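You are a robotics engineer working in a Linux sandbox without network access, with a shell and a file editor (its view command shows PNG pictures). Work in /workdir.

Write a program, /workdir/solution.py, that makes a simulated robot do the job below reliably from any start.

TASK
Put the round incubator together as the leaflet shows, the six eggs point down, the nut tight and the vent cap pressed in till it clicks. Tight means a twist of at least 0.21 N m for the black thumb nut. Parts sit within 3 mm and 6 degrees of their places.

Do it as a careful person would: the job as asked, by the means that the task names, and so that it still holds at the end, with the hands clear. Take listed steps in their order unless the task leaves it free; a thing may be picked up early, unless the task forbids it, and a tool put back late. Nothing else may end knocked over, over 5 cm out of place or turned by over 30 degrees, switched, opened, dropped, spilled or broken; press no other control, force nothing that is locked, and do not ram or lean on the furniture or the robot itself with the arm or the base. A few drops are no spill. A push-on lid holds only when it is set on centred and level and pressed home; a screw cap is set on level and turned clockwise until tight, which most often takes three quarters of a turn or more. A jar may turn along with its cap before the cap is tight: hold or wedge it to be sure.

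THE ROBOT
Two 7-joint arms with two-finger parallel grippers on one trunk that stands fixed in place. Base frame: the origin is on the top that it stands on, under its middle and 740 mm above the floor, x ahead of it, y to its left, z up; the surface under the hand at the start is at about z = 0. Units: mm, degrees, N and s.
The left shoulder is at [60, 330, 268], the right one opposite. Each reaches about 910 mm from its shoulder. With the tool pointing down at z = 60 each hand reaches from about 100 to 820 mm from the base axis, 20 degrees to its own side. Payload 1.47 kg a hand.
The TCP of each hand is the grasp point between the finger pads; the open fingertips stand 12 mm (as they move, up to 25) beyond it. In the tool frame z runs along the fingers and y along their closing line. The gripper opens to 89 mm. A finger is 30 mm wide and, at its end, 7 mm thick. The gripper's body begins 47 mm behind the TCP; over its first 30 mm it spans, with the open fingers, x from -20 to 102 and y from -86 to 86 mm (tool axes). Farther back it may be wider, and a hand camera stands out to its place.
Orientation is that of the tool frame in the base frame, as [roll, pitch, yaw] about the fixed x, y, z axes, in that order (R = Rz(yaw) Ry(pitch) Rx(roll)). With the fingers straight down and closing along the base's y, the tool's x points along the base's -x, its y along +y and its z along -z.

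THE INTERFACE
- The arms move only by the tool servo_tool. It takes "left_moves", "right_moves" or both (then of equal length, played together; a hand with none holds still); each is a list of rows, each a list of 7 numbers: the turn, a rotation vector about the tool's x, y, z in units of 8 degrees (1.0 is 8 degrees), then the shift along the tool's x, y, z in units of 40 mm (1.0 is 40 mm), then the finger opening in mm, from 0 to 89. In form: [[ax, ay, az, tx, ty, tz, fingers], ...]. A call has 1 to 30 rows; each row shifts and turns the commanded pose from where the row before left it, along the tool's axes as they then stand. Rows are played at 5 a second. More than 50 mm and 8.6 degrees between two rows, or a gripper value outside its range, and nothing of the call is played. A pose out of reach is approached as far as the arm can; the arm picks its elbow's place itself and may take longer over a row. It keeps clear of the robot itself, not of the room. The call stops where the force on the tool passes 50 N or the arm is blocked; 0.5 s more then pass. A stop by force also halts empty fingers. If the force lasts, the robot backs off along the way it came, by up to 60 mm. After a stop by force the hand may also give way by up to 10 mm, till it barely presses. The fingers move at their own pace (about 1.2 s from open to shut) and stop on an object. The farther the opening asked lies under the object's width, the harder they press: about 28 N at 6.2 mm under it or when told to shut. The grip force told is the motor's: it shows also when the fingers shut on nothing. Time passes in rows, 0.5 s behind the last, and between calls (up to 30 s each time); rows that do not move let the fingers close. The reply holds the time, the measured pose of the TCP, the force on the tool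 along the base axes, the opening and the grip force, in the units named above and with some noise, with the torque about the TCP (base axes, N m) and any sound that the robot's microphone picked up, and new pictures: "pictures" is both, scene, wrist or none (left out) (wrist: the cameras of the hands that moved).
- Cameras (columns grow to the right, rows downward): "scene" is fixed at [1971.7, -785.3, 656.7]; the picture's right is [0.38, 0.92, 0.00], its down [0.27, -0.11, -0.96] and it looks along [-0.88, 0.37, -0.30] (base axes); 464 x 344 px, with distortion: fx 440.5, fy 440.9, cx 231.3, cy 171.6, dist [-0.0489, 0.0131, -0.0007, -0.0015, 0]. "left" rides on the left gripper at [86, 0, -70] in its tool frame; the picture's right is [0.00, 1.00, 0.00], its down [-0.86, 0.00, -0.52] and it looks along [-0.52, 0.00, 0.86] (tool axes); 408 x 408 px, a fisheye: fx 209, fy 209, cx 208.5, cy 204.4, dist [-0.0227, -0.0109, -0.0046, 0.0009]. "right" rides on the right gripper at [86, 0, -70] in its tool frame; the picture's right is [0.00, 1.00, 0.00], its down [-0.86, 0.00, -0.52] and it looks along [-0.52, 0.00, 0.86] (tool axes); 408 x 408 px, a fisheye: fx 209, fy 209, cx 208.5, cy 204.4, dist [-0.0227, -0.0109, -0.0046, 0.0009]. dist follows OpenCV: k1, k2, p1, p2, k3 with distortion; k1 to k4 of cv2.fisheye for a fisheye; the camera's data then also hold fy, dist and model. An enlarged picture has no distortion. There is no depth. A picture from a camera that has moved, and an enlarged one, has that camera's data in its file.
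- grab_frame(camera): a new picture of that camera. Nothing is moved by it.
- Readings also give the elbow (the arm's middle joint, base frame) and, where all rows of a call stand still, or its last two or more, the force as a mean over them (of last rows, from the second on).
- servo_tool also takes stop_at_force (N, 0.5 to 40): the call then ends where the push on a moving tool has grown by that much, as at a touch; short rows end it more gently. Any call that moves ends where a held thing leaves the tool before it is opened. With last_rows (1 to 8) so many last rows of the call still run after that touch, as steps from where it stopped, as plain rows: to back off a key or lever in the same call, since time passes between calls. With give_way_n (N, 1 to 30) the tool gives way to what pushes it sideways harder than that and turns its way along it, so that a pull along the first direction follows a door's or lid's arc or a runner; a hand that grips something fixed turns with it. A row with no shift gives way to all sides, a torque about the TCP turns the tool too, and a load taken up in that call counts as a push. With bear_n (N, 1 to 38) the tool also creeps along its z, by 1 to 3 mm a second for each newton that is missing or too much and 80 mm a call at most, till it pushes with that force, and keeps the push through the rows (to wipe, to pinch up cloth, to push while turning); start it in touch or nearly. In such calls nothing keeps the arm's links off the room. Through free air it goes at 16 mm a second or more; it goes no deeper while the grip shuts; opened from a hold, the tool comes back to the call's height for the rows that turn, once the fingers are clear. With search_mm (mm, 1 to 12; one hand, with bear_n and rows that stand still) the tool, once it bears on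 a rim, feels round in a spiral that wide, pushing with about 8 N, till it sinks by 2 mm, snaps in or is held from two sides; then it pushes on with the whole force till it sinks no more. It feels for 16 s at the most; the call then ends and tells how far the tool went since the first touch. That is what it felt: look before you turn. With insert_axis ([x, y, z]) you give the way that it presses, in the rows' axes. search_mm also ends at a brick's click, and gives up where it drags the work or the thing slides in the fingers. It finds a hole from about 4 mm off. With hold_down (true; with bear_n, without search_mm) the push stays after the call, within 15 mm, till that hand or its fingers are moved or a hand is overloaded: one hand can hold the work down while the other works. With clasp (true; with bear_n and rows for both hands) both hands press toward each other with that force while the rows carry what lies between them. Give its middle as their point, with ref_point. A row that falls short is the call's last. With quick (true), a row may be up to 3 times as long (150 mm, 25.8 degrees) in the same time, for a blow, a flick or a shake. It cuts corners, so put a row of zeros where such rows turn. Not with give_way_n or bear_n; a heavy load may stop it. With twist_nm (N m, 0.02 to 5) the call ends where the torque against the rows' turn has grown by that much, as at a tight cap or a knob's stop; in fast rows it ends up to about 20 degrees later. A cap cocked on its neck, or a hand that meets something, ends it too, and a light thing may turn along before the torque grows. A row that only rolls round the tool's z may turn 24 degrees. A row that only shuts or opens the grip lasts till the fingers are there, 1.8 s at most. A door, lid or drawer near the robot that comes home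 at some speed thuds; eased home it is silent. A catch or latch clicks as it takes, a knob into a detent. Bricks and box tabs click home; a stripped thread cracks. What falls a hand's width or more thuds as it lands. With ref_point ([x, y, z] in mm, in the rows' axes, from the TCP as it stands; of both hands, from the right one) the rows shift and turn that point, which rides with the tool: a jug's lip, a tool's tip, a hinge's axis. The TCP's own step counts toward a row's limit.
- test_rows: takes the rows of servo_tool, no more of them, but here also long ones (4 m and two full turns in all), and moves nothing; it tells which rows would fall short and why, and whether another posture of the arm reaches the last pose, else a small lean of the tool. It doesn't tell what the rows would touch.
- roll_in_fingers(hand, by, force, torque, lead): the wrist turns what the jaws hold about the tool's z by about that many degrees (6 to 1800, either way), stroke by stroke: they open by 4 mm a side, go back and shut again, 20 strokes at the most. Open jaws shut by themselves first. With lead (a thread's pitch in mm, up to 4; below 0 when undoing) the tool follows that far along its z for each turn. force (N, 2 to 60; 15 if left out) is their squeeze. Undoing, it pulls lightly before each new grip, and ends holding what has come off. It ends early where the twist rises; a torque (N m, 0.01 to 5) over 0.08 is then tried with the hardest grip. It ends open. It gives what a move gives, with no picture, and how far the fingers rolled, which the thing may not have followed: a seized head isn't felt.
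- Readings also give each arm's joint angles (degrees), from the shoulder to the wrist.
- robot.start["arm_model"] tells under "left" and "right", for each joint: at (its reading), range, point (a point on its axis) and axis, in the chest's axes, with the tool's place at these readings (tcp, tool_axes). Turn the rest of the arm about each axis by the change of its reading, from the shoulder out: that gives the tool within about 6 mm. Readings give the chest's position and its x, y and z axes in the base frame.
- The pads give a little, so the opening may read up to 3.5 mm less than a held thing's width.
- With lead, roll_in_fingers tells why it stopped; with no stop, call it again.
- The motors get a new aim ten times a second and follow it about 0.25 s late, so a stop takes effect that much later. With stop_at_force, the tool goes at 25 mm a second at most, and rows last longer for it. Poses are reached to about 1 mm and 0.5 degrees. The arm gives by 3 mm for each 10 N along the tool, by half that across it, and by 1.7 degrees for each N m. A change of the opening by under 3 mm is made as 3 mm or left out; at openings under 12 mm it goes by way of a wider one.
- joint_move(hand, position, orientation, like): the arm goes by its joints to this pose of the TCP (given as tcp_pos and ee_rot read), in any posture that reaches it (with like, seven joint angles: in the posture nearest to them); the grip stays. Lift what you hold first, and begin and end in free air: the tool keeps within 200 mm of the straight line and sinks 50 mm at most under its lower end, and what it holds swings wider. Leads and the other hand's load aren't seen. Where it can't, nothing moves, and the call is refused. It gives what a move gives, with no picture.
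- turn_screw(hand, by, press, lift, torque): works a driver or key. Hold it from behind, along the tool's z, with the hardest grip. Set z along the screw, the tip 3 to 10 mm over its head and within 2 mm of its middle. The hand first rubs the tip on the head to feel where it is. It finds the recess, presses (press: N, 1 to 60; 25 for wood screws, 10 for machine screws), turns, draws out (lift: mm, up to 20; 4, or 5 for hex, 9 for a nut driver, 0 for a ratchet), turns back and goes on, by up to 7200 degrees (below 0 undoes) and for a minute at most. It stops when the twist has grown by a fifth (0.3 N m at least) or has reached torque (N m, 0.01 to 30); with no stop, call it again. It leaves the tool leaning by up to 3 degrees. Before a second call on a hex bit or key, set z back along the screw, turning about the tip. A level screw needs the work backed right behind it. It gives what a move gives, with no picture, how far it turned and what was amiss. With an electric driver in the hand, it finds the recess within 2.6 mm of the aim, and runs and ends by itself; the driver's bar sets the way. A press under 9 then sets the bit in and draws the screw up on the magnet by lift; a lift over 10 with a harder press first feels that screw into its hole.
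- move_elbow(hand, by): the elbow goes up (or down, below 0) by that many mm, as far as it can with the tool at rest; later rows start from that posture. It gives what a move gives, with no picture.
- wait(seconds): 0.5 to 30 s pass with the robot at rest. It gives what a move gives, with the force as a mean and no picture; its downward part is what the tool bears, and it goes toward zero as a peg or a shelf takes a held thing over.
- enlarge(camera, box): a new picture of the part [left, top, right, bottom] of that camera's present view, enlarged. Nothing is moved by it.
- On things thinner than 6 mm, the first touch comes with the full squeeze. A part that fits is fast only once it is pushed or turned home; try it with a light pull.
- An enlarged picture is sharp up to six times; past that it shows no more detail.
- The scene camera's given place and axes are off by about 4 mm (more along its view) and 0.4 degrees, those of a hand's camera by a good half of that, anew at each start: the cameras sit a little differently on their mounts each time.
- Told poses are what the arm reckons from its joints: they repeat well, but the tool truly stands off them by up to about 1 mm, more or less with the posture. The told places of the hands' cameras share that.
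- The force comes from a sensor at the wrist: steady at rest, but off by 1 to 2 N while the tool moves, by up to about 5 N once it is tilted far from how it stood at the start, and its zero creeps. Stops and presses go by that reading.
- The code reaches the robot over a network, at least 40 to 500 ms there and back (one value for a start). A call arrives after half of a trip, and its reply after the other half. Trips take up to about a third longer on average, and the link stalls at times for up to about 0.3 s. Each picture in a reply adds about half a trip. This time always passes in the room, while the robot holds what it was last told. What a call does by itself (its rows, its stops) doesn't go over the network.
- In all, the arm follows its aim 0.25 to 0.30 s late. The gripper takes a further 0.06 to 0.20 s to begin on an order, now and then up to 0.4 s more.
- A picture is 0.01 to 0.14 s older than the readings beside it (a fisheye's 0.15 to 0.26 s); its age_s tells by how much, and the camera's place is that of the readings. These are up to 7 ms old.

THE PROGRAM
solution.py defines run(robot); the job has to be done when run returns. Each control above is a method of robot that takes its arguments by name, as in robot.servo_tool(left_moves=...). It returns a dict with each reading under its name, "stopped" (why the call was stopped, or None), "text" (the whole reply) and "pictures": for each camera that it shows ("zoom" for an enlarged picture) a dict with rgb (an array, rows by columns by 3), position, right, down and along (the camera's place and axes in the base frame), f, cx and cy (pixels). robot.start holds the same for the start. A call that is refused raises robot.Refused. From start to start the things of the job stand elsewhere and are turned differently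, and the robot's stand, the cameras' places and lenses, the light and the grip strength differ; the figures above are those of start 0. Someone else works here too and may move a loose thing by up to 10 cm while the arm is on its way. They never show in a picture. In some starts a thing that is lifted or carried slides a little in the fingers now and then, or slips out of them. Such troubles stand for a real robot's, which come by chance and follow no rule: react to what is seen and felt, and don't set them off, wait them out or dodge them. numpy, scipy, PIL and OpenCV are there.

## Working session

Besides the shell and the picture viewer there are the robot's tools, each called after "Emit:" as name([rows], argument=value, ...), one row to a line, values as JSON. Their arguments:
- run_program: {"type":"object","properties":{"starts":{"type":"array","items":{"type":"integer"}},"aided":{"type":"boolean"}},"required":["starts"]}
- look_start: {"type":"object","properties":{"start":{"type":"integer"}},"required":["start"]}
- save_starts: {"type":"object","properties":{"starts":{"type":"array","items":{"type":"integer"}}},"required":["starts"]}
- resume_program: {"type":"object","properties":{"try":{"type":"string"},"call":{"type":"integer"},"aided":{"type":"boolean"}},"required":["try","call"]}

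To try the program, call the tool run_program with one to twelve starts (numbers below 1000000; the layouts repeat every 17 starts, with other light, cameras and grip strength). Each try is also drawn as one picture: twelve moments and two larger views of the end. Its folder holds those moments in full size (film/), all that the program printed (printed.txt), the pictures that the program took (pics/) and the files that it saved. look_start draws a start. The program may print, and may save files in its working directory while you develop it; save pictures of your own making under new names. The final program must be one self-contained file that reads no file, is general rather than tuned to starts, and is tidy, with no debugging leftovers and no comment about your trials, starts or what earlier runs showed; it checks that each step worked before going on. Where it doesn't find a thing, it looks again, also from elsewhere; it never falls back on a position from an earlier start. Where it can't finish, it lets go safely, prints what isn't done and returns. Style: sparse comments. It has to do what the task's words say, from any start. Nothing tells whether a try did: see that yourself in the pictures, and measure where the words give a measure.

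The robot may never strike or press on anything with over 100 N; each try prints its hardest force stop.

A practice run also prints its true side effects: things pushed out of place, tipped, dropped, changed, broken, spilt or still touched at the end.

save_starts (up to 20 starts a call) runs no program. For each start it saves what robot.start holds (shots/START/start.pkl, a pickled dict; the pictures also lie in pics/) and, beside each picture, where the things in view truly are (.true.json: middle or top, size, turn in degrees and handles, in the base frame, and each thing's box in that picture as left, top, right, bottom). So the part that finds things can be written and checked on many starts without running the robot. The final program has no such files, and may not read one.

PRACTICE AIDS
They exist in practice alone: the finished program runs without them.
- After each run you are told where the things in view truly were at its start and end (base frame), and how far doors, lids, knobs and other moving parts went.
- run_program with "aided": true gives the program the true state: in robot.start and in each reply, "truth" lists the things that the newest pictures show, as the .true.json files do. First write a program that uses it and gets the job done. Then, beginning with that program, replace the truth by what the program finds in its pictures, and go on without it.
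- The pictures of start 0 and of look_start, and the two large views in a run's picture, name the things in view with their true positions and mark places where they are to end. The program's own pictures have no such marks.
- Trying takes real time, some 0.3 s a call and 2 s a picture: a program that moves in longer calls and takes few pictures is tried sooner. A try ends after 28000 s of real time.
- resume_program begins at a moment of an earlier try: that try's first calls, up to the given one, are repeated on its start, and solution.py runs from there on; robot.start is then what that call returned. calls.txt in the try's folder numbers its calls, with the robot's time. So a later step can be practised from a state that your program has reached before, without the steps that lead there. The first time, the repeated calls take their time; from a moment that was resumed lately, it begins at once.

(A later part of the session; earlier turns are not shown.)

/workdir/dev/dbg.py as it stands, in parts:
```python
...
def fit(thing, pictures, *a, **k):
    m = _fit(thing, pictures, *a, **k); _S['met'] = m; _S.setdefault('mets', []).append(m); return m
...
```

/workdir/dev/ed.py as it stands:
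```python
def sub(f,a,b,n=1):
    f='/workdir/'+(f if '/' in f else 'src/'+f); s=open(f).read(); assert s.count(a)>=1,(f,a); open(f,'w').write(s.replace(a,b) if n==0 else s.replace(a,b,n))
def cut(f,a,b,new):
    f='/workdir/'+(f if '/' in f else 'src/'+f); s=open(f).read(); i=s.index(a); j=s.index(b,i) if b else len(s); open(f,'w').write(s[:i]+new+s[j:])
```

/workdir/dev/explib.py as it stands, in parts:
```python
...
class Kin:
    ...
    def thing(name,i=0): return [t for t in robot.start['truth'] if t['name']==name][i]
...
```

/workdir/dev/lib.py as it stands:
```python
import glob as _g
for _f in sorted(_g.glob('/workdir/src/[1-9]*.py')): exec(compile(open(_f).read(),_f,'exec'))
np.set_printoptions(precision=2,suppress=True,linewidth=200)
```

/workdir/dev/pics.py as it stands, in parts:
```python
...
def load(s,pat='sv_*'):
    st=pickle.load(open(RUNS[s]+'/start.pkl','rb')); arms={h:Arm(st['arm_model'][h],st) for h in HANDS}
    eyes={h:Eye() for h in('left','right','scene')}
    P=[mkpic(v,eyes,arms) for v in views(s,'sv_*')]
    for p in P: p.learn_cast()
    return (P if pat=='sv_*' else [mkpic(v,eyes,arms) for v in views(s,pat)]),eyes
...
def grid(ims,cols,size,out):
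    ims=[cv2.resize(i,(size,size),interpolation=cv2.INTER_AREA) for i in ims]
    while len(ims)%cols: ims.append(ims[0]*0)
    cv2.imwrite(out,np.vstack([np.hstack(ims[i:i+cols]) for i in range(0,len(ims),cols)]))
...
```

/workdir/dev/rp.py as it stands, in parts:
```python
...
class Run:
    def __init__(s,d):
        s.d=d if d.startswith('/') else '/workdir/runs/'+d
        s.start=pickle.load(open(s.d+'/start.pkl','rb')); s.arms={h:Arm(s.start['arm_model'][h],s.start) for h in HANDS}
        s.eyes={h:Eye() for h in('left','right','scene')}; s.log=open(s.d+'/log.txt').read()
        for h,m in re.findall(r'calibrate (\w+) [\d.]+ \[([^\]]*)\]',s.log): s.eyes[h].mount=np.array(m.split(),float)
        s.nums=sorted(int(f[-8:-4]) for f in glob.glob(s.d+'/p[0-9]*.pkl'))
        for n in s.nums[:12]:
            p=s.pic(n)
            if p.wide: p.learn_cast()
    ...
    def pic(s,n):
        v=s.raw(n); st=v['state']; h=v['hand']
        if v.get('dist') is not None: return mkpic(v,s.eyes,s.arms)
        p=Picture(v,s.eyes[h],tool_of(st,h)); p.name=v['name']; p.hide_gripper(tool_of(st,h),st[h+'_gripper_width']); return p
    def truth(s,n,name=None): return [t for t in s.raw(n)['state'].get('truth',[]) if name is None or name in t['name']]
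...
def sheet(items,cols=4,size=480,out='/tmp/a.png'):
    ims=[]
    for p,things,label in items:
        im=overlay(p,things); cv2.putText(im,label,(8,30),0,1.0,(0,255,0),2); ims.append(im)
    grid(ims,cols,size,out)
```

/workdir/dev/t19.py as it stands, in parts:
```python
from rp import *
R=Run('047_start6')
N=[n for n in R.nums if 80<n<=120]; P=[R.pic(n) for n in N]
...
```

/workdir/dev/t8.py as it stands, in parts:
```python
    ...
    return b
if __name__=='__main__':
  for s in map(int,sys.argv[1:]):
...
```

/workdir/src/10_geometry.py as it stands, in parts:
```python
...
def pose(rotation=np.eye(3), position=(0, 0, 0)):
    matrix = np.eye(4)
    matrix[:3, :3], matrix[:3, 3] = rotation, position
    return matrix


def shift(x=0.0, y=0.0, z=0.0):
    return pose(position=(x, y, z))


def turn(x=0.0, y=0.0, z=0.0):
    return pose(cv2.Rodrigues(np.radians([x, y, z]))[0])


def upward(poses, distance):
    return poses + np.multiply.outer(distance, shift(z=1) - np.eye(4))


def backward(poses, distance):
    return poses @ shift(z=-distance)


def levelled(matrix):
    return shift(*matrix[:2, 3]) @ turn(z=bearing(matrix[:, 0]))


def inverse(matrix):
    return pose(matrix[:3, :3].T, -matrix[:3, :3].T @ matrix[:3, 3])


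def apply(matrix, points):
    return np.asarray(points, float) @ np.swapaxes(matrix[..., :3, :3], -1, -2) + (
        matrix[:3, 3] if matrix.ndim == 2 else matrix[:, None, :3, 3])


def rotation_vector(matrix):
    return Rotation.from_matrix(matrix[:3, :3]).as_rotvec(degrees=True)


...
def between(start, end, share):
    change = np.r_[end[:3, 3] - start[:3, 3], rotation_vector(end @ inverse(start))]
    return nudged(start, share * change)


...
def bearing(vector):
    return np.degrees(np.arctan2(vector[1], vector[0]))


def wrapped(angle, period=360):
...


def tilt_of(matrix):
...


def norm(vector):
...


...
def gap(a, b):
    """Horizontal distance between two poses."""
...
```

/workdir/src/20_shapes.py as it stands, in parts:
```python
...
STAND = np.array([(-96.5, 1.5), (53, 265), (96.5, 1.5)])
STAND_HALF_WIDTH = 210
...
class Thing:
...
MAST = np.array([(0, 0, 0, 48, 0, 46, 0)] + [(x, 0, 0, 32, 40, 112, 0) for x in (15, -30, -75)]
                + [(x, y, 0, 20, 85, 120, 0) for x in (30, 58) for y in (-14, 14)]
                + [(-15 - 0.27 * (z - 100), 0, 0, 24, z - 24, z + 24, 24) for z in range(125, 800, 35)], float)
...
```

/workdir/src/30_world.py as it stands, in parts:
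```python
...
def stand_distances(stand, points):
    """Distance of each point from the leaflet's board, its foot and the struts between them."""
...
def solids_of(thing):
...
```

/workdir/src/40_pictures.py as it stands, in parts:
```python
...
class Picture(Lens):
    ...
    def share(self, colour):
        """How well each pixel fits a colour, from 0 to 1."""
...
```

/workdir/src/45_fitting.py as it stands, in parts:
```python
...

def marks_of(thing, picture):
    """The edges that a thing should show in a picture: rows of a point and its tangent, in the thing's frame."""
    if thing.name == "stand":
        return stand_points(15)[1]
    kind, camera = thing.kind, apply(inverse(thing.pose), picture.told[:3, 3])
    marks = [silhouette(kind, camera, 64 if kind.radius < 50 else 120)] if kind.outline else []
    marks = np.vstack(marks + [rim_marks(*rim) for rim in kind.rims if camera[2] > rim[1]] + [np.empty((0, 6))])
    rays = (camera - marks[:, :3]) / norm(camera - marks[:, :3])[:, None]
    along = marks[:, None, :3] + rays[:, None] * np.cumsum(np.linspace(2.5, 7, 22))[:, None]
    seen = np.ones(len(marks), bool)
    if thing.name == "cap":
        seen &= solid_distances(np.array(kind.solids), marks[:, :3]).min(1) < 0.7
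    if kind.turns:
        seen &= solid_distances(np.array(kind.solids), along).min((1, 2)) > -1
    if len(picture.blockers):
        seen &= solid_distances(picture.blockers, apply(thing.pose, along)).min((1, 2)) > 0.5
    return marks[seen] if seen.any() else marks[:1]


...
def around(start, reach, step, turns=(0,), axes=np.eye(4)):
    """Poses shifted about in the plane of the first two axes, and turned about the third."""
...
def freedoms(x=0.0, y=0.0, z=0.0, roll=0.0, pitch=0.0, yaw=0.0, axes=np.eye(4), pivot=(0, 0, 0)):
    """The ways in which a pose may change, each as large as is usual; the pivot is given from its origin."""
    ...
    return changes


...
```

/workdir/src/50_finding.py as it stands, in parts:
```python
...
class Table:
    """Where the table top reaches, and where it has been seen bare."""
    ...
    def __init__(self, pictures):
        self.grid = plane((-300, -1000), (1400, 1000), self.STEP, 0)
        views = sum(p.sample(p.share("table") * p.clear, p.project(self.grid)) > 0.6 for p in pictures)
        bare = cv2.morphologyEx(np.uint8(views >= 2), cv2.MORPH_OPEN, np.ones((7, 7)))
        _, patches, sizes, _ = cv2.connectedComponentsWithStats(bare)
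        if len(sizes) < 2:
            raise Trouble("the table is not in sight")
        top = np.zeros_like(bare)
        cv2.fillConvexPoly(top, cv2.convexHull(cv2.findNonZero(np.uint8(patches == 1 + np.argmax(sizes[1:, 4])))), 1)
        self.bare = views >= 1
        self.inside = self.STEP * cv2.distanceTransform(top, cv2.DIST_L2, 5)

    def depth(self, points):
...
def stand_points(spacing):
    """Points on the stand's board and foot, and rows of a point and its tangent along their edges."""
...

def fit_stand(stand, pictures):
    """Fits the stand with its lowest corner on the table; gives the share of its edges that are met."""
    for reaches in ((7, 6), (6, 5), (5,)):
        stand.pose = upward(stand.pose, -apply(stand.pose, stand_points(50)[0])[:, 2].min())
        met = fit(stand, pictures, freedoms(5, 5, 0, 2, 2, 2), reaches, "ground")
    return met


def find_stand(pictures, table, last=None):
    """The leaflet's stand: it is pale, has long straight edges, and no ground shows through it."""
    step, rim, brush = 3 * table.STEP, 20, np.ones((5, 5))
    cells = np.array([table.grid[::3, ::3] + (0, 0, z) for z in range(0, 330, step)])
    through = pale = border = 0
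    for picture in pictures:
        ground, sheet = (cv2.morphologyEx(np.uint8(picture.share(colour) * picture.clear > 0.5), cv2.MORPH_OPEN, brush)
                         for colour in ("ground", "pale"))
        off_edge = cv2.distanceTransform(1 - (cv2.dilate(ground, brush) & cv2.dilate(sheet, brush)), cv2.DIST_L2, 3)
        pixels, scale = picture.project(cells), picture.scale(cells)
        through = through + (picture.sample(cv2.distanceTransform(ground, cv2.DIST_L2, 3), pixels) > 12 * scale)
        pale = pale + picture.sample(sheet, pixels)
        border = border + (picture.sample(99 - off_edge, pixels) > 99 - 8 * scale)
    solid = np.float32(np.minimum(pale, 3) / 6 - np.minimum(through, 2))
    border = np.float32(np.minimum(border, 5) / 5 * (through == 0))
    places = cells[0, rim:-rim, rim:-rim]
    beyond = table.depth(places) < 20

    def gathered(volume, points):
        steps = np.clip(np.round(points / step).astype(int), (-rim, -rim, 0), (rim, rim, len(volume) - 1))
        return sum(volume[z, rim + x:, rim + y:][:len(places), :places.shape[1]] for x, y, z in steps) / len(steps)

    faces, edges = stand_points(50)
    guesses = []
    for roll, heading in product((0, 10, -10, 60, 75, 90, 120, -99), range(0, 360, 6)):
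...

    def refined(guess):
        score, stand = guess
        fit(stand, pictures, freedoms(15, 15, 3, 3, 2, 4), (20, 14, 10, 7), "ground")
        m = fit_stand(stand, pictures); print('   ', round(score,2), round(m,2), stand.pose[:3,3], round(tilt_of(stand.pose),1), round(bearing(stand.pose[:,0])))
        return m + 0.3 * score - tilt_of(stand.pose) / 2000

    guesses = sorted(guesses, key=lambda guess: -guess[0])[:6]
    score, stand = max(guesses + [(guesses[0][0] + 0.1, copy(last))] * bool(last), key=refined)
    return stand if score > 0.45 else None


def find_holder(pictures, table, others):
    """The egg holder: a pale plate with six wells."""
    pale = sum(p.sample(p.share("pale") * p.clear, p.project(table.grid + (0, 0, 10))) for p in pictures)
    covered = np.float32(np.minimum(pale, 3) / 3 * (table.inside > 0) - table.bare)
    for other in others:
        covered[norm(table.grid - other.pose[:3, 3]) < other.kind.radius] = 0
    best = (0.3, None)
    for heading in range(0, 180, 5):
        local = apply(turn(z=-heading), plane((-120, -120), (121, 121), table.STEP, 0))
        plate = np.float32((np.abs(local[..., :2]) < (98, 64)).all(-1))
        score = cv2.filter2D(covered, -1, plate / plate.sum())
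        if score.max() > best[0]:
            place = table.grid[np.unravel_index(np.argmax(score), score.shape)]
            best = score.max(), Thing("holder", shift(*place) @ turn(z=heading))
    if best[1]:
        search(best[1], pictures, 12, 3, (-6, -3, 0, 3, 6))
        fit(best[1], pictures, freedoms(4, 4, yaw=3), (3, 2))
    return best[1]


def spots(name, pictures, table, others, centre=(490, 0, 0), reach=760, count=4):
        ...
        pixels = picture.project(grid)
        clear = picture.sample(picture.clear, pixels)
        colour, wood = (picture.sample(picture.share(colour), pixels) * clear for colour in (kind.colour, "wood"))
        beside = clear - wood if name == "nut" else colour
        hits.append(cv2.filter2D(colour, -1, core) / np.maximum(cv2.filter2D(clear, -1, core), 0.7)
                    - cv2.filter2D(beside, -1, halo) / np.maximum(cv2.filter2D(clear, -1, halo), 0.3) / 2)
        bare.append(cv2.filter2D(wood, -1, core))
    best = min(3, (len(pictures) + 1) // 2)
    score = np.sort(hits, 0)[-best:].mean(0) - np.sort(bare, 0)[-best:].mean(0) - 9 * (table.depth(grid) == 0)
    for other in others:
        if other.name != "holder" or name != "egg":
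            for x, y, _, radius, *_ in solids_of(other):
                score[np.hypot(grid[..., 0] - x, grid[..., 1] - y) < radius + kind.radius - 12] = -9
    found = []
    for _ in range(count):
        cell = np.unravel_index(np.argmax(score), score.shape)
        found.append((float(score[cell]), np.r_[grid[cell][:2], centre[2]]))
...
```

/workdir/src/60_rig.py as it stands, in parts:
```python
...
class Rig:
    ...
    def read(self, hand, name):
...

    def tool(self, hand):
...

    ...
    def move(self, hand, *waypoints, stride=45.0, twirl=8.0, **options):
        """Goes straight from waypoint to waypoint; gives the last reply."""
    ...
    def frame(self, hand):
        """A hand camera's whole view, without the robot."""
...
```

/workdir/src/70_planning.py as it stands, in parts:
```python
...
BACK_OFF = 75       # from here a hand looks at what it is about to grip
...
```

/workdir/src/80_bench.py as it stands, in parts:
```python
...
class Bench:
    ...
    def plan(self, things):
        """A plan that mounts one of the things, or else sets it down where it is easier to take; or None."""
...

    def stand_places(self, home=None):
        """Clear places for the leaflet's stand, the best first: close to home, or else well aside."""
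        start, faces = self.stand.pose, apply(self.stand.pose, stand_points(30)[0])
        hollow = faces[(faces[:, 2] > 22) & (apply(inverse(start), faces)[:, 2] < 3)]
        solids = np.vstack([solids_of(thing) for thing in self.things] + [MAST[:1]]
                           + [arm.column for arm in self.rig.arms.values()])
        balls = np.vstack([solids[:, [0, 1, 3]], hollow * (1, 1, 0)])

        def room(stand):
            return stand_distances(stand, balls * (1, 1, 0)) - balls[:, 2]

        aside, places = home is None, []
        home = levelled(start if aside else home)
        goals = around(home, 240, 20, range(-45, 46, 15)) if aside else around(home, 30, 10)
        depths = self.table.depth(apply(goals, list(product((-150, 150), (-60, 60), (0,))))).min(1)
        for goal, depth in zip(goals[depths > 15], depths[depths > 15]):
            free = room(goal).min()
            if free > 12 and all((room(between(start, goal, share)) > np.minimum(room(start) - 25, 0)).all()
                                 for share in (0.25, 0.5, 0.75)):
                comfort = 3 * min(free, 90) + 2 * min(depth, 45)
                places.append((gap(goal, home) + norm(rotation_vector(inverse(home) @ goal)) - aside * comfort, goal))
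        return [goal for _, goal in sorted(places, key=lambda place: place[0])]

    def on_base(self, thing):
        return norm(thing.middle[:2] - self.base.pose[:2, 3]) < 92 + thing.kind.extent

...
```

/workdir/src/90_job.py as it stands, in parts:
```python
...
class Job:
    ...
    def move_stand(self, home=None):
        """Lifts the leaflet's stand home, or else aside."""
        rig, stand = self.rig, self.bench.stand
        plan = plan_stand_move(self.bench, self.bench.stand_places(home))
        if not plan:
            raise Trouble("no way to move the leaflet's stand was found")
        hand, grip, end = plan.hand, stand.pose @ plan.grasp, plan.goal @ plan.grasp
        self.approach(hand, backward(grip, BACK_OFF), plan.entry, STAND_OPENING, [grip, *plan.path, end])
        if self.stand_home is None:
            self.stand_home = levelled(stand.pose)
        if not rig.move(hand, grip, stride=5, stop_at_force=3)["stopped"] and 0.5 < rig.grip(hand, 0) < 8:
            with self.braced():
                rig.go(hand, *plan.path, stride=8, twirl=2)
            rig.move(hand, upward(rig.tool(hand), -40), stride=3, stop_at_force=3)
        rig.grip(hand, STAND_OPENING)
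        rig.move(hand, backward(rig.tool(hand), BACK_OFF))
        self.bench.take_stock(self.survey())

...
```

```bash
cd /workdir; python - <<'E'
import sys; sys.path.insert(0,'dev')
from ed import *
sub('45_fitting.py','''def marks_of(thing, picture):
    """The edges that a thing should show in a picture: rows of a point and its tangent, in the thing's frame."""
    if thing.name == "stand":
        return stand_points(15)[1]
    kind, camera = thing.kind, apply(inverse(thing.pose), picture.told[:3, 3])
''','''def stand_marks(camera):
    """The edges of the leaflet's stand that its board does not hide from the camera's place."""
    marks, (front, top, _) = stand_points(15)[1], STAND
    board = inverse(shift(0, *front) @ turn(x=bearing(top - front)))
    points, camera = apply(board, marks[:, :3]), apply(board, camera)
    if camera[2] < 0:
        return marks[norm(points[:, 1:]) > 1]
    x, y, _ = (points + (camera - points) * points[:, 2:] / (points[:, 2:] - camera[2])).T
    return marks[(points[:, 2] > -1) | (np.abs(x) > STAND_HALF_WIDTH) | (y > norm(top - front))]


def marks_of(thing, picture):
    """The edges that a thing should show in a picture: rows of a point and its tangent, in the thing's frame."""
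    camera = apply(inverse(thing.pose), picture.told[:3, 3])
    if thing.name == "stand":
        return stand_marks(camera)
    kind = thing.kind
''')
E
cd dev; cat > t20.py <<'E'
# cache stand guesses for all logged surveys
from rp import *
import lib
src=open('/workdir/src/50_finding.py').read()
a=src.index('def find_stand'); b=src.index('    def refined(guess)')
exec(src[a:b].replace('def find_stand','def guesses_of')+'    return sorted(guesses,key=lambda g:-g[0])[:14]\n',lib.__dict__)
def sets():
    for d in sorted(glob.glob('/workdir/runs/0[2-9]*_start*')):
        if not os.path.exists(d+'/log.txt') or int(d.split('/')[-1][:3]) not in (29,31,41,47): continue
        R=Run(d); N=R.nums[:12]
        yield d.split('/')[-1],R,N
    R=Run('047_start6'); yield '047_start6b',R,[n for n in R.nums if 80<n<=120]
if __name__=='__main__':
    out={}
    for name,R,N in sets():
        P=[R.pic(n) for n in N]; T=[t for n in N for t in R.truth(n,'leaf')]
        G=lib.guesses_of(P,Table(P))
        out[name]=([(s,t.pose) for s,t in G],T[0] if T else None); print(name,T[:1],flush=True)
    pickle.dump(out,open('/tmp/stands.pkl','wb'))
E
time python t20.py
```

```text
029_start0 [{'name': 'leaflet', 'centre': [423.0, 314.0, 133.0], 'size': [420.0, 193.0, 265.0], 'yaw': 0.0, 'tilt': 0, 'foot_top_z': [0.0, 265.0]}]
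029_start2 [{'name': 'leaflet', 'centre': [426.0, -307.0, 133.0], 'size': [420.0, 193.0, 265.0], 'yaw': -178.0, 'tilt': 0, 'foot_top_z': [0.0, 265.0]}]
029_start7 [{'name': 'leaflet', 'centre': [400.0, -331.0, 133.0], 'size': [420.0, 193.0, 265.0], 'yaw': 180.0, 'tilt': 0, 'foot_top_z': [0.0, 265.0]}]
029_start9 [{'name': 'leaflet', 'centre': [374.0, 310.0, 133.0], 'size': [420.0, 193.0, 265.0], 'yaw': 1.0, 'tilt': 0, 'foot_top_z': [0.0, 265.0]}]
031_start10 [{'name': 'leaflet', 'centre': [464.0, -316.0, 133.0], 'size': [420.0, 193.0, 265.0], 'yaw': -180.0, 'tilt': 0, 'foot_top_z': [0.0, 265.0]}]
031_start11 [{'name': 'leaflet', 'centre': [803.0, -343.0, 130.0], 'size': [420.0, 193.0, 265.0], 'yaw': -6.0, 'tilt': 73, 'foot_top_z': [-2.0, 261.0]}]
031_start12 [{'name': 'leaflet', 'centre': [472.0, -308.0, 133.0], 'size': [420.0, 193.0, 265.0], 'yaw': -178.0, 'tilt': 0, 'foot_top_z': [0.0, 265.0]}]
031_start13 [{'name': 'leaflet', 'centre': [505.0, -313.0, 133.0], 'size': [420.0, 193.0, 265.0], 'yaw': 179.0, 'tilt': 0, 'foot_top_z': [0.0, 265.0]}]
031_start14 [{'name': 'leaflet', 'centre': [430.0, -319.0, 133.0], 'size': [420.0, 193.0, 265.0], 'yaw': -180.0, 'tilt': 0, 'foot_top_z': [0.0, 265.0]}]
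031_start15 [{'name': 'leaflet', 'centre': [390.0, -307.0, 133.0], 'size': [420.0, 193.0, 265.0], 'yaw': -178.0, 'tilt': 0, 'foot_top_z': [0.0, 265.0]}]
031_start16 [{'name': 'leaflet', 'centre': [589.0, 47.0, 133.0], 'size': [420.0, 193.0, 265.0], 'yaw': -44.0, 'tilt': 0, 'foot_top_z': [0.0, 265.0]}]
031_start3 [{'name': 'leaflet', 'centre': [404.0, -305.0, 133.0], 'size': [420.0, 193.0, 265.0], 'yaw': -178.0, 'tilt': 0, 'foot_top_z': [0.0, 265.0]}]
031_start4 [{'name': 'leaflet', 'centre': [430.0, -319.0, 133.0], 'size': [420.0, 193.0, 265.0], 'yaw': -180.0, 'tilt': 0, 'foot_top_z': [0.0, 265.0]}]
031_start8 [{'name': 'leaflet', 'centre': [452.0, 305.0, 133.0], 'size': [420.0, 193.0, 265.0], 'yaw': -1.0, 'tilt': 0, 'foot_top_z': [0.0, 265.0]}]
041_start12 [{'name': 'leaflet', 'centre': [472.0, -308.0, 133.0], 'size': [420.0, 193.0, 265.0], 'yaw': -178.0, 'tilt': 0, 'foot_top_z': [0.0, 265.0]}]
041_start14 [{'name': 'leaflet', 'centre': [430.0, -319.0, 133.0], 'size': [420.0, 193.0, 265.0], 'yaw': -180.0, 'tilt': 0, 'foot_top_z': [0.0, 265.0]}]
041_start15 [{'name': 'leaflet', 'centre': [390.0, -307.0, 133.0], 'size': [420.0, 193.0, 265.0], 'yaw': -178.0, 'tilt': 0, 'foot_top_z': [0.0, 265.0]}]
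041_start16 [{'name': 'leaflet', 'centre': [589.0, 47.0, 133.0], 'size': [420.0, 193.0, 265.0], 'yaw': -44.0, 'tilt': 0, 'foot_top_z': [0.0, 265.0]}]
041_start3 [{'name': 'leaflet', 'centre': [404.0, -305.0, 133.0], 'size': [420.0, 193.0, 265.0], 'yaw': -178.0, 'tilt': 0, 'foot_top_z': [0.0, 265.0]}]
041_start5 [{'name': 'leaflet', 'centre': [590.0, -253.0, 133.0], 'size': [420.0, 193.0, 265.0], 'yaw': 180.0, 'tilt': 0, 'foot_top_z': [0.0, 265.0]}]
041_start8 [{'name': 'leaflet', 'centre': [452.0, 305.0, 133.0], 'size': [420.0, 193.0, 265.0], 'yaw': -1.0, 'tilt': 0, 'foot_top_z': [0.0, 265.0]}]
047_start1 [{'name': 'leaflet', 'centre': [797.0, -259.0, 147.0], 'size': [420.0, 193.0, 265.0], 'yaw': 135.0, 'tilt': 5, 'foot_top_z': [-3.0, 297.0]}]
047_start6 [{'name': 'leaflet', 'centre': [857.0, 8.0, 149.0], 'size': [420.0, 193.0, 265.0], 'yaw': 46.0, 'tilt': 9, 'foot_top_z': [0.0, 299.0]}]
047_start6b [{'name': 'leaflet', 'centre': [882.0, -218.0, 133.0], 'size': [420.0, 193.0, 265.0], 'yaw': 46.0, 'tilt': 0, 'foot_top_z': [0.0, 265.0]}]
real	0m29.103s
user	0m29.415s
sys	0m0.704s
```

```bash
cd /workdir/dev; cat > t21.py <<'E'
from t20 import *
C=pickle.load(open('/tmp/stands.pkl','rb'))
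def allsets():
    for name,R,N in sets():
        if len(sys.argv)>1 and not any(name.endswith(a) for a in sys.argv[1:]): continue
        yield name,[R.pic(n) for n in N],*C[name]
    for s in (1,6,11):
        P,e=load(s); P=[p for p in P if p.name!='sv_scene' and p.name[-1] not in '01']
        yield f'015_{s}',P,[(a,t.pose) for a,t in lib.guesses_of(P,Table(P))],[t for t in truth(s) if t['name']=='leaflet'][0]
def ground(st): st.pose = upward(st.pose, -apply(st.pose, stand_points(50)[0])[:, 2].min())
for name,P,G,T in allsets():
    print(name,T['centre'],T['yaw'],T['tilt'])
    rows=[]
    for s,p in G[:10]:
        st=Thing('stand',p)
        fit(st,P,freedoms(15,15,3,3,2,4),(20,14,10,7),'ground'); ground(st)
        m1=fit(st,P,freedoms(5,5,0,2,2,2),(7,6),'ground'); ground(st)
        m2=fit(st,P,freedoms(5,5,0,2,2,2),(8,6,5)); ground(st)
        m2=fit(st,P,freedoms(5,5,0,2,2,2),(5,4))
        err=apply(st.pose,(0,0,132.5))-T['centre']; dy=wrapped(bearing(st.pose[:,0])-T['yaw'])
        rows.append((s,m1,m2,err,dy,tilt_of(st.pose),norm(err)<20 and abs(dy)<5))
    good=[r for r in rows if r[-1]]; bad=[r for r in rows if not r[-1]]
    f=lambda r:f"s {r[0]:.2f} m1 {r[1]:.2f} m2 {r[2]:.2f} err {r[3].round()} dy {r[4]:.0f} tilt {r[5]:.1f}"
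    key=lambda r:r[2]+.5*r[1]+.3*r[0]
    print('   good',len(good),good and f(max(good,key=key))); print('   bad ',bad and f(max(bad,key=key)),flush=True)
E
time python t21.py
```

```text
029_start0 [423.0, 314.0, 133.0] 0.0 0
   good 7 s 1.15 m1 0.79 m2 0.79 err [ 1.  4. -1.] dy -0 tilt 0.4
   bad  s 0.90 m1 0.28 m2 0.35 err [   2.   71. -100.] dy 179 tilt 116.2
029_start2 [426.0, -307.0, 133.0] -178.0 0
   good 4 s 1.07 m1 0.78 m2 0.78 err [-1. -2.  1.] dy -0 tilt 0.9
   bad  s 0.73 m1 0.63 m2 0.65 err [ 1. 18. 11.] dy -0 tilt 7.9
029_start7 [400.0, -331.0, 133.0] 180.0 0
   good 7 s 1.06 m1 0.73 m2 0.76 err [ 1. -1. -1.] dy -0 tilt 0.8
   bad  s 0.94 m1 0.22 m2 0.33 err [  -1.  -65. -108.] dy 178 tilt 117.9
029_start9 [374.0, 310.0, 133.0] 1.0 0
   good 5 s 1.06 m1 0.76 m2 0.83 err [ 2.  2. -1.] dy -0 tilt 0.6
   bad  s 0.91 m1 0.64 m2 0.68 err [ -1. -19.  14.] dy -1 tilt 8.4
031_start10 [464.0, -316.0, 133.0] -180.0 0
   good 7 s 1.06 m1 0.82 m2 0.84 err [ 0. -2.  0.] dy 0 tilt 0.9
   bad  s 0.73 m1 0.43 m2 0.47 err [1. 2. 3.] dy -180 tilt 1.3
031_start11 [803.0, -343.0, 130.0] -6.0 73
   good 3 s 0.84 m1 0.38 m2 0.54 err [-1.  2.  5.] dy 1 tilt 73.5
   bad  s 0.70 m1 0.43 m2 0.46 err [ 5. 20. 19.] dy -179 tilt 6.5
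031_start12 [472.0, -308.0, 133.0] -178.0 0
   good 6 s 1.09 m1 0.72 m2 0.78 err [-0.  0.  0.] dy -0 tilt 0.9
   bad  s 0.87 m1 0.62 m2 0.63 err [-1. 20. 10.] dy 0 tilt 8.3
031_start13 [505.0, -313.0, 133.0] 179.0 0
   good 5 s 1.07 m1 0.78 m2 0.78 err [-0. -1. -2.] dy 0 tilt 0.3
   bad  s 0.80 m1 0.66 m2 0.65 err [-2. 20. 12.] dy 0 tilt 8.5
031_start14 [430.0, -319.0, 133.0] -180.0 0
   good 7 s 1.06 m1 0.75 m2 0.73 err [ 1. -0. -0.] dy 0 tilt 1.0
   bad  s 0.94 m1 0.25 m2 0.31 err [   1.  -66. -103.] dy 180 tilt 116.6
031_start15 [390.0, -307.0, 133.0] -178.0 0
   good 5 s 1.07 m1 0.74 m2 0.76 err [-1. -1.  0.] dy -0 tilt 1.0
   bad  s 0.72 m1 0.37 m2 0.41 err [ 1. -2.  1.] dy 180 tilt 1.6
031_start16 [589.0, 47.0, 133.0] -44.0 0
   good 5 s 1.20 m1 0.75 m2 0.73 err [ 2. -0. -0.] dy -0 tilt 0.6
   bad  s 0.85 m1 0.34 m2 0.40 err [  45.   45. -113.] dy 180 tilt 119.7
031_start3 [404.0, -305.0, 133.0] -178.0 0
   good 0 []
   bad  s 0.72 m1 0.49 m2 0.49 err [55.  5.  0.] dy 0 tilt 0.9
031_start4 [430.0, -319.0, 133.0] -180.0 0
   good 6 s 1.04 m1 0.82 m2 0.86 err [ 0. -2. -0.] dy -0 tilt 1.0
   bad  s 0.93 m1 0.24 m2 0.39 err [   0.  -63. -112.] dy 180 tilt 120.2
031_start8 [452.0, 305.0, 133.0] -1.0 0
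   good 6 s 1.14 m1 0.68 m2 0.64 err [ 2.  1. -1.] dy -0 tilt 0.7
   bad  s 0.81 m1 0.32 m2 0.40 err [   5.   65. -106.] dy 179 tilt 117.4
041_start12 [472.0, -308.0, 133.0] -178.0 0
   good 5 s 1.10 m1 0.71 m2 0.74 err [ 0.  1. -0.] dy 0 tilt 0.8
   bad  s 0.88 m1 0.60 m2 0.61 err [-1. 21. 11.] dy 0 tilt 8.2
041_start14 [430.0, -319.0, 133.0] -180.0 0
   good 7 s 1.06 m1 0.74 m2 0.70 err [ 1.  1. -1.] dy 0 tilt 0.1
   bad  s 0.95 m1 0.26 m2 0.33 err [   1.  -66. -103.] dy 180 tilt 116.8
041_start15 [390.0, -307.0, 133.0] -178.0 0
   good 4 s 1.06 m1 0.72 m2 0.73 err [-0. -0.  0.] dy -0 tilt 1.1
   bad  s 0.85 m1 0.26 m2 0.33 err [  -0.  -64. -104.] dy 178 tilt 117.6
041_start16 [589.0, 47.0, 133.0] -44.0 0
   good 6 s 1.19 m1 0.75 m2 0.74 err [2. 0. 0.] dy -0 tilt 0.6
   bad  s 0.83 m1 0.34 m2 0.40 err [  43.   44. -112.] dy -180 tilt 119.5
041_start3 [404.0, -305.0, 133.0] -178.0 0
   good 0 []
   bad  s 0.70 m1 0.51 m2 0.55 err [54.  1. -0.] dy 0 tilt 1.0
041_start5 [590.0, -253.0, 133.0] 180.0 0
   good 6 s 1.06 m1 0.78 m2 0.78 err [ 0. -1. -0.] dy -0 tilt 1.0
   bad  s 0.81 m1 0.43 m2 0.48 err [ 1.  0. -1.] dy 180 tilt 0.4
041_start8 [452.0, 305.0, 133.0] -1.0 0
   good 6 s 1.15 m1 0.68 m2 0.64 err [ 1.  1. -1.] dy -0 tilt 0.6
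   bad  s 0.83 m1 0.34 m2 0.44 err [   4.   63. -111.] dy 179 tilt 119.3
047_start1 [797.0, -259.0, 147.0] 135.0 5
   good 2 s 0.62 m1 0.65 m2 0.69 err [-2.  5.  3.] dy 0 tilt 4.2
   bad  s 0.63 m1 0.50 m2 0.53 err [-10.  -1.   5.] dy -180 tilt 7.6
047_start6 [857.0, 8.0, 149.0] 46.0 9
   good 3 s 0.63 m1 0.63 m2 0.53 err [ 3.  0. -1.] dy 0 tilt 10.0
   bad  s 0.65 m1 0.25 m2 0.26 err [-330.  495.    1.] dy 135 tilt 60.9
047_start6b [882.0, -218.0, 133.0] 46.0 0
   good 5 s 0.72 m1 0.64 m2 0.65 err [ 2. -0. -0.] dy 0 tilt 0.8
   bad  s 0.58 m1 0.55 m2 0.52 err [-5.  7.  8.] dy 180 tilt 4.8
015_1 [797.0, -259.0, 147.0] 135.0 5
   good 2 s 0.74 m1 0.57 m2 0.66 err [-1.  5.  1.] dy 0 tilt 4.3
   bad  s 0.62 m1 0.48 m2 0.51 err [-5.  1.  1.] dy 180 tilt 5.6
015_6 [857.0, 8.0, 149.0] 46.0 9
   good 3 s 0.73 m1 0.59 m2 0.52 err [ 2. -1. -1.] dy 0 tilt 9.5
   bad  s 0.64 m1 0.28 m2 0.30 err [-463.  489.   -4.] dy 134 tilt 64.7
015_11 [803.0, -343.0, 130.0] -6.0 73
   good 3 s 0.81 m1 0.37 m2 0.59 err [-1. -1.  5.] dy 1 tilt 72.7
   bad  s 0.67 m1 0.46 m2 0.47 err [ 8. 14. 13.] dy -179 tilt 5.9
real	2m5.882s
user	2m5.620s
sys	0m0.532s
```

```bash
cd /workdir/dev; cat > t22.py <<'E'
from rp import *
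R=Run('041_start3'); N=R.nums[:12]; P=[R.pic(n) for n in N]
print([[t['centre'] for t in R.truth(n,'leaf')] for n in N])
st=Thing('stand',shift(404,-305)@turn(z=-178))
sheet([(p,[st],p.name) for p in P[6:]],3,500)
E
python t22.py; grep -E "stock|refined" ../runs/041_start3/log.txt | grep -o "\] \[.*"; grep "truth leaf" ../runs/041_start3/log.txt
```

```text
[[[404.0, -305.0, 133.0]], [[404.0, -305.0, 133.0]], [[404.0, -305.0, 133.0]], [[404.0, -305.0, 133.0]], [[404.0, -305.0, 133.0]], [[404.0, -305.0, 133.0]], [[404.0, -305.0, 133.0]], [[404.0, -305.0, 133.0]], [[404.0, -305.0, 133.0]], [[404.0, -305.0, 133.0]], [], [[404.0, -305.0, 133.0]]]
] [ 408.4 -300.8   -0.1] tilt 1.3 yaw -178.0
] [ 406.5 -303.5    1.5] tilt 0.6 yaw -178.0
```

View /tmp/a.png

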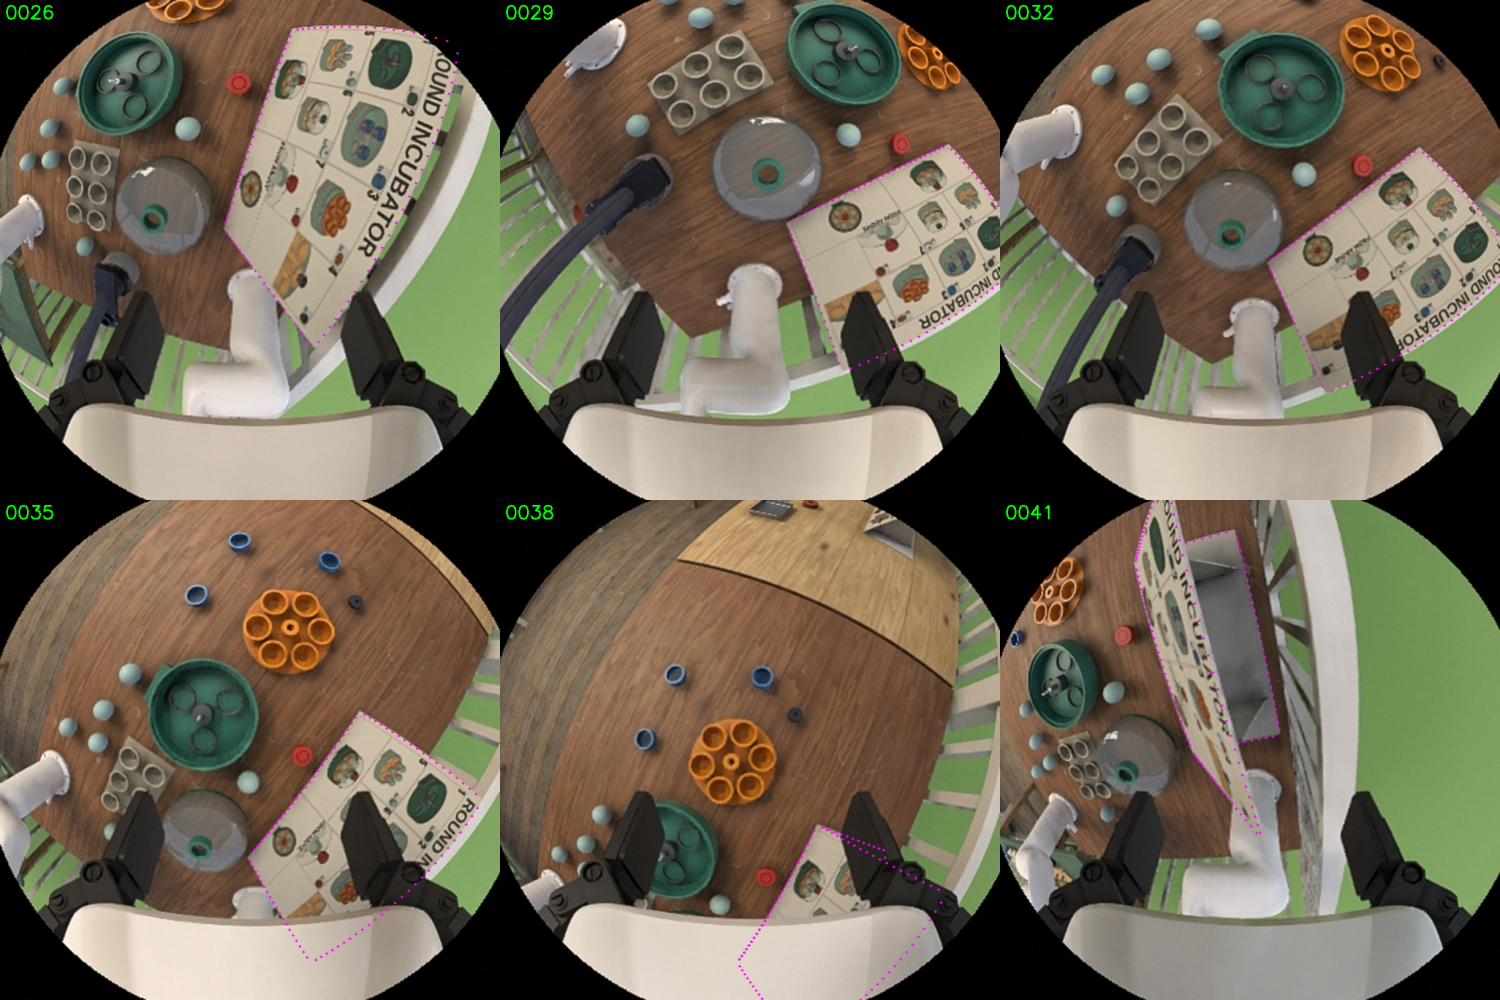

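```bash
cd /workdir/dev; cat > t22.py <<'E'
from rp import *
C=pickle.load(open('/tmp/stands.pkl','rb'))
for s,p in C['041_start3'][0]: print(round(s,2),p[:3,3],round(tilt_of(p)),round(bearing(p[:,0])))
R=Run('041_start3'); N=R.nums[:12]; P=[R.pic(n) for n in N]
print(R.eyes)
ims=[]
for p in P[:3]+P[6:9]:
    im=p.data['rgb'][...,::-1].copy(); ims.append(im)
for p in P[:3]+P[6:9]:
    ims.append(np.uint8(np.dstack([p.share('pale'),p.clear*.3,p.share('ground')])*255))
grid(ims,6,330,'/tmp/a.png')
E
python t22.py
```

```text
0.83 [ 405.  -265.    86.6] 120 0
0.7 [ 405.  -265.    86.6] 120 6
0.7 [ 465.  -295.    -1.5] 0 180
0.7 [ 420.  -265.    86.6] 120 -6
0.6 [ 405.  -235.    96.5] 90 -12
0.6 [ 435.  -250.    96.5] 90 -18
0.6 [ 405.  -220.    96.5] 90 -6
0.6 [750.   395.    82.82] 60 180
0.59 [ 465.  -295.    -1.5] 0 0
0.56 [ 435.   -280.     15.28] 10 -36
0.56 [ 300.  -175.    -1.5] 0 -90
0.56 [ 285.  -205.    -1.5] 0 -78
0.55 [ 420.   -265.     15.28] 10 -48
0.55 [ 315.   -220.     15.28] 10 -60
{'left': Eye(mount=array([-0.41,  0.05, -1.48, -0.01, -0.12, -0.02]), casts=[array([-0.02,  0.02]), array([-0.05,  0.05]), array([-0.05,  0.05]), array([-0.03,  0.05]), array([-0.02,  0.03]), array([-0.01,  0.01])]), 'right': Eye(mount=array([-0.84,  1.67,  0.97, -0.05, -0.12, -0.01]), casts=[array([0.  , 0.03]), array([0.02, 0.02]), array([0.02, 0.02]), array([0.02, 0.02]), array([0.02, 0.01]), array([-0.02,  0.05])]), 'scene': Eye(mount=array([0., 0., 0., 0., 0., 0.]), casts=[])}
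```

View /tmp/a.png

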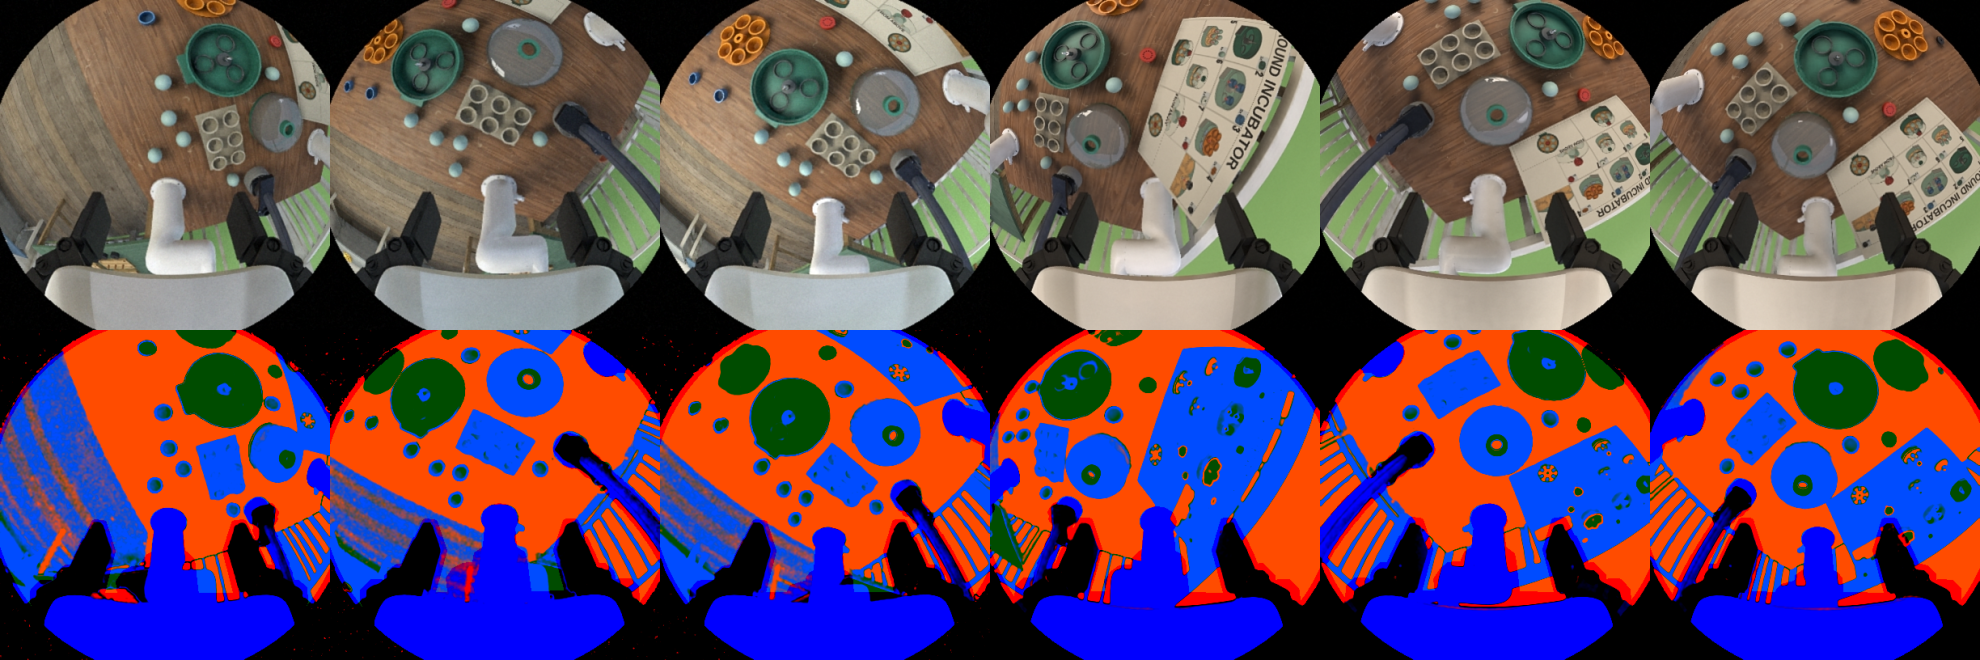

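```bash
cd /workdir; python - <<'E'
import sys; sys.path.insert(0,'dev')
from ed import *
sub('50_finding.py','''        self.inside = self.STEP * cv2.distanceTransform(top, cv2.DIST_L2, 5)
''','''        inward, outward = (cv2.distanceTransform(area, cv2.DIST_L2, 5) for area in (top, 1 - top))
        self.inside = self.STEP * (inward - outward)
''')
sub('50_finding.py','beyond = table.depth(places) < 20','beyond = table.depth(places) < -40')
sub('50_finding.py','9 * (table.depth(grid) == 0)','9 * (table.depth(grid) < 0)')
cut('50_finding.py','def fit_stand','def find_stand','''def fit_stand(stand, pictures):
    """Fits the stand with its lowest corner on the table; gives a score for the edges that are met."""
    shares = []
    for reaches, colour in ((7, 6), "ground"), ((8, 6, 5), None), ((5, 4), None):
        stand.pose = upward(stand.pose, -apply(stand.pose, stand_points(50)[0])[:, 2].min())
        shares.append(fit(stand, pictures, freedoms(5, 5, 0, 2, 2, 2), reaches, colour))
    return shares[0] / 2 + shares[2]


''')
cut('50_finding.py','    def refined(guess):','def find_holder','''    def refined(guess):
        score, stand = guess
        fit(stand, pictures, freedoms(15, 15, 3, 3, 2, 4), (20, 14, 10, 7), "ground")
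        return fit_stand(stand, pictures) + 0.3 * score

    guesses = sorted(guesses, key=lambda guess: -guess[0])[:10]
    score, stand = max(guesses + [(guesses[0][0], copy(last))] * bool(last), key=refined)
    return stand if score > 0.45 else None


''')
cut('80_bench.py','    def stand_places','    def on_base','''    def stand_places(self, home=None):
        """Clear places for the leaflet's stand, the best first: close to home, or else well aside."""
        start, aside = self.stand.pose, home is None
        faces = stand_points(30)[0]
        foot = apply(start, faces[faces[:, 2] < 3])
        hollows = foot[foot[:, 2] > 22] * (1, 1, 0)       # a part may be hidden here
        solids = np.vstack([solids_of(thing) for thing in self.things] + [MAST[:1]]
                           + [arm.column for arm in self.rig.arms.values()])

        def room(stand):
            return stand_distances(stand, solids[:, :3] * (1, 1, 0)) - solids[:, 3]

        home, places = levelled(start if aside else home), []
        for goal in around(home, 240, 20, range(-45, 46, 15)) if aside else around(home, 30, 10):
            depth, free = self.table.depth(apply(goal, faces)).min(), room(goal).min()
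            if free > 12 and (depth > -35 or not aside) and all(
                    (room(between(start, goal, share)) > np.minimum(room(start) - 25, 0)).all() for share in (0.25, 0.5, 0.75)):
                comfort = 3 * min(free, 90) + 2 * min(depth, 0) + np.minimum(stand_distances(goal, hollows), 90).sum() / 4
                places.append((gap(goal, home) + norm(rotation_vector(inverse(home) @ goal)) - aside * comfort, goal))
        return [goal for _, goal in sorted(places, key=lambda place: place[0])]

''')
sub('90_job.py','''        rig.move(hand, backward(rig.tool(hand), BACK_OFF))
        self.bench.take_stock''','''        stand.pose = rig.tool(hand) @ inverse(plan.grasp)
        rig.move(hand, backward(rig.tool(hand), BACK_OFF))
        self.bench.take_stock''')
E
cd dev; cat > t21.py <<'E'
from t20 import *
def allsets():
    for name,R,N in sets():
        if len(sys.argv)>1 and not any(name.endswith(a) for a in sys.argv[1:]): continue
        yield name,[R.pic(n) for n in N],[t for n in N for t in R.truth(n,'leaf')][0]
    for s in range(17):
        if s not in RUNS: continue
        P,e=load(s); P=[p for p in P if p.name!='sv_scene' and p.name[-1] not in '01']
        yield f'015_{s}',P,[t for t in truth(s) if t['name']=='leaflet'][0]
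for name,P,T in allsets():
    t0=time.time(); st=find_stand(P,Table(P))
    err=apply(st.pose,(0,0,132.5))-T['centre']; dy=wrapped(bearing(st.pose[:,0])-T['yaw'])
    print(name,err.round(),round(dy),round(tilt_of(st.pose),1),T['tilt'],round(time.time()-t0),flush=True)
E
sed -i '1a import time' t21.py; python t21.py | paste - - ; python t17.py 1 6 | cut -c1-260
```

```text
029_start0 [ 1.  4. -1.] 0 0.4 0 5	029_start2 [-1. -2.  1.] 0 0.9 0 5
029_start7 [ 1. -1. -1.] 0 0.8 0 5	029_start9 [ 2.  2. -1.] 0 0.6 0 5
031_start10 [ 0. -2.  0.] 0 0.9 0 5	031_start11 [-1.  2.  5.] 1 73.5 73 5
031_start12 [-0.  0.  0.] 0 0.9 0 5	031_start13 [-0. -1. -2.] 0 0.3 0 4
031_start14 [ 1. -0. -0.] 0 1.0 0 5	031_start15 [-1. -1.  0.] 0 1.0 0 5
031_start16 [ 2. -0. -0.] 0 0.6 0 5	031_start3 [ 3. -0. -1.] 0 0.7 0 5
031_start4 [ 0. -2. -0.] 0 1.0 0 5	031_start8 [ 2.  1. -1.] 0 0.7 0 5
041_start12 [ 0.  1. -0.] 0 0.8 0 5	041_start14 [ 1.  1. -1.] 0 0.1 0 5
041_start15 [-0. -0.  0.] 0 1.1 0 5	041_start16 [2. 0. 0.] 0 0.6 0 5
041_start3 [ 3. -1. -0.] 0 0.9 0 5	041_start5 [ 0. -1. -0.] 0 1.0 0 5
041_start8 [ 1.  1. -1.] 0 0.6 0 5	047_start1 [ 3.  5. -6.] 0 4.1 5 5
047_start6 [ 3.  0. -1.] 0 10.0 9 5	047_start6b [ 2. -0. -0.] 0 0.8 0 5
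015_0 [ 2.  5. -1.] 0 0.5 0 5	015_1 [-1.  5.  1.] 0 4.3 5 5
015_2 [-6. -4.  2.] 0 2.6 0 6	015_3 [ 5.  3. -1.] 0 0.4 0 5
015_4 [ 2.  2. -1.] 0 0.8 0 5	015_5 [-1. -1. -1.] 0 0.5 0 5
015_6 [ 2. -1. -1.] 0 9.5 9 5	015_7 [-5.  3.  0.] 0 1.1 0 6
015_8 [ 3.  3. -0.] 0 0.8 0 6	015_9 [ 1.  0. -0.] 0 0.4 0 5
015_10 [ 4. -4. -1.] 0 0.2 0 6	015_11 [-1. -1.  5.] 1 72.7 73 5
015_12 [ 0.  2. -1.] 0 0.4 0 6	015_13 [1. 3. 0.] 0 1.6 0 5
015_14 [ 1. -0. -0.] 0 1.0 0 6	015_15 [-1. -1. -1.] 0 0.4 0 5
015_16 [-2. -3.  1.] 0 1.3 0 5	
1 158 [([-20.0, -80.0], -180), ([-20.0, -100.0], -180), ([-40.0, -80.0], -180), ([0.0, -80.0], -180), ([20.0, -80.0], -180), ([-40.0, -100.0], -180), ([0.0, -100.0], -180), ([40.0, -80.0], -180), ([20.0, -100.0], -180), ([-60.0, -80.0], -180), ([-60.0, -100.0]
('right', array([[ -0.71,   0.  ,  -0.71,  -0.  ],
       [  0.35,   0.87,  -0.35,  53.  ],
       [  0.62,  -0.49,  -0.62, 265.  ],
       [  0.  ,   0.  ,   0.  ,   1.  ]]), array([-20., -80.]), np.float64(-179.88443261840297), array([6.85, 6.46, 6.19])) 0.7541539669036865
potR0 potL0 potL0 carR24(5s) nutL0 eggL4 eggL0 eggL0 eggL-24 eggL-12 eggR6>[666. -53.] eggR42>[640. -60.] eggR0 domR0(2s) capL24 
('right', array([  0.,  53., 265.]), array([0., 0.]))
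6 443 [([20.0, -220.0], 46), ([40.0, -200.0], 46), ([20.0, -200.0], 46), ([40.0, -180.0], 46), ([60.0, -180.0], 61), ([60.0, -200.0], 61), ([40.0, -220.0], 46), ([60.0, -220.0], 61), ([60.0, -180.0], 46), ([60.0, -160.0], 61), ([40.0, -200.0], 61), ([0.0, -220
('right', array([[  0.71,  -0.  ,   0.71,   0.  ],
       [  0.35,  -0.87,  -0.35,  53.  ],
       [  0.62,   0.49,  -0.62, 265.  ],
       [  0.  ,   0.  ,   0.  ,   1.  ]]), array([  20., -220.]), np.float64(46.0389674879359), array([30.06, 18.35,  7.03])) 0.8922829627990723
potR0 potL0 potL60>[660. 160.] potL0 carL12(5s) nutL24 eggR0 eggL0 eggL0 eggL0 eggL-12 eggR-24 domR0(3s) capL0 
('right', array([  0.,  53., 265.]), array([-10.,   0.]))
```

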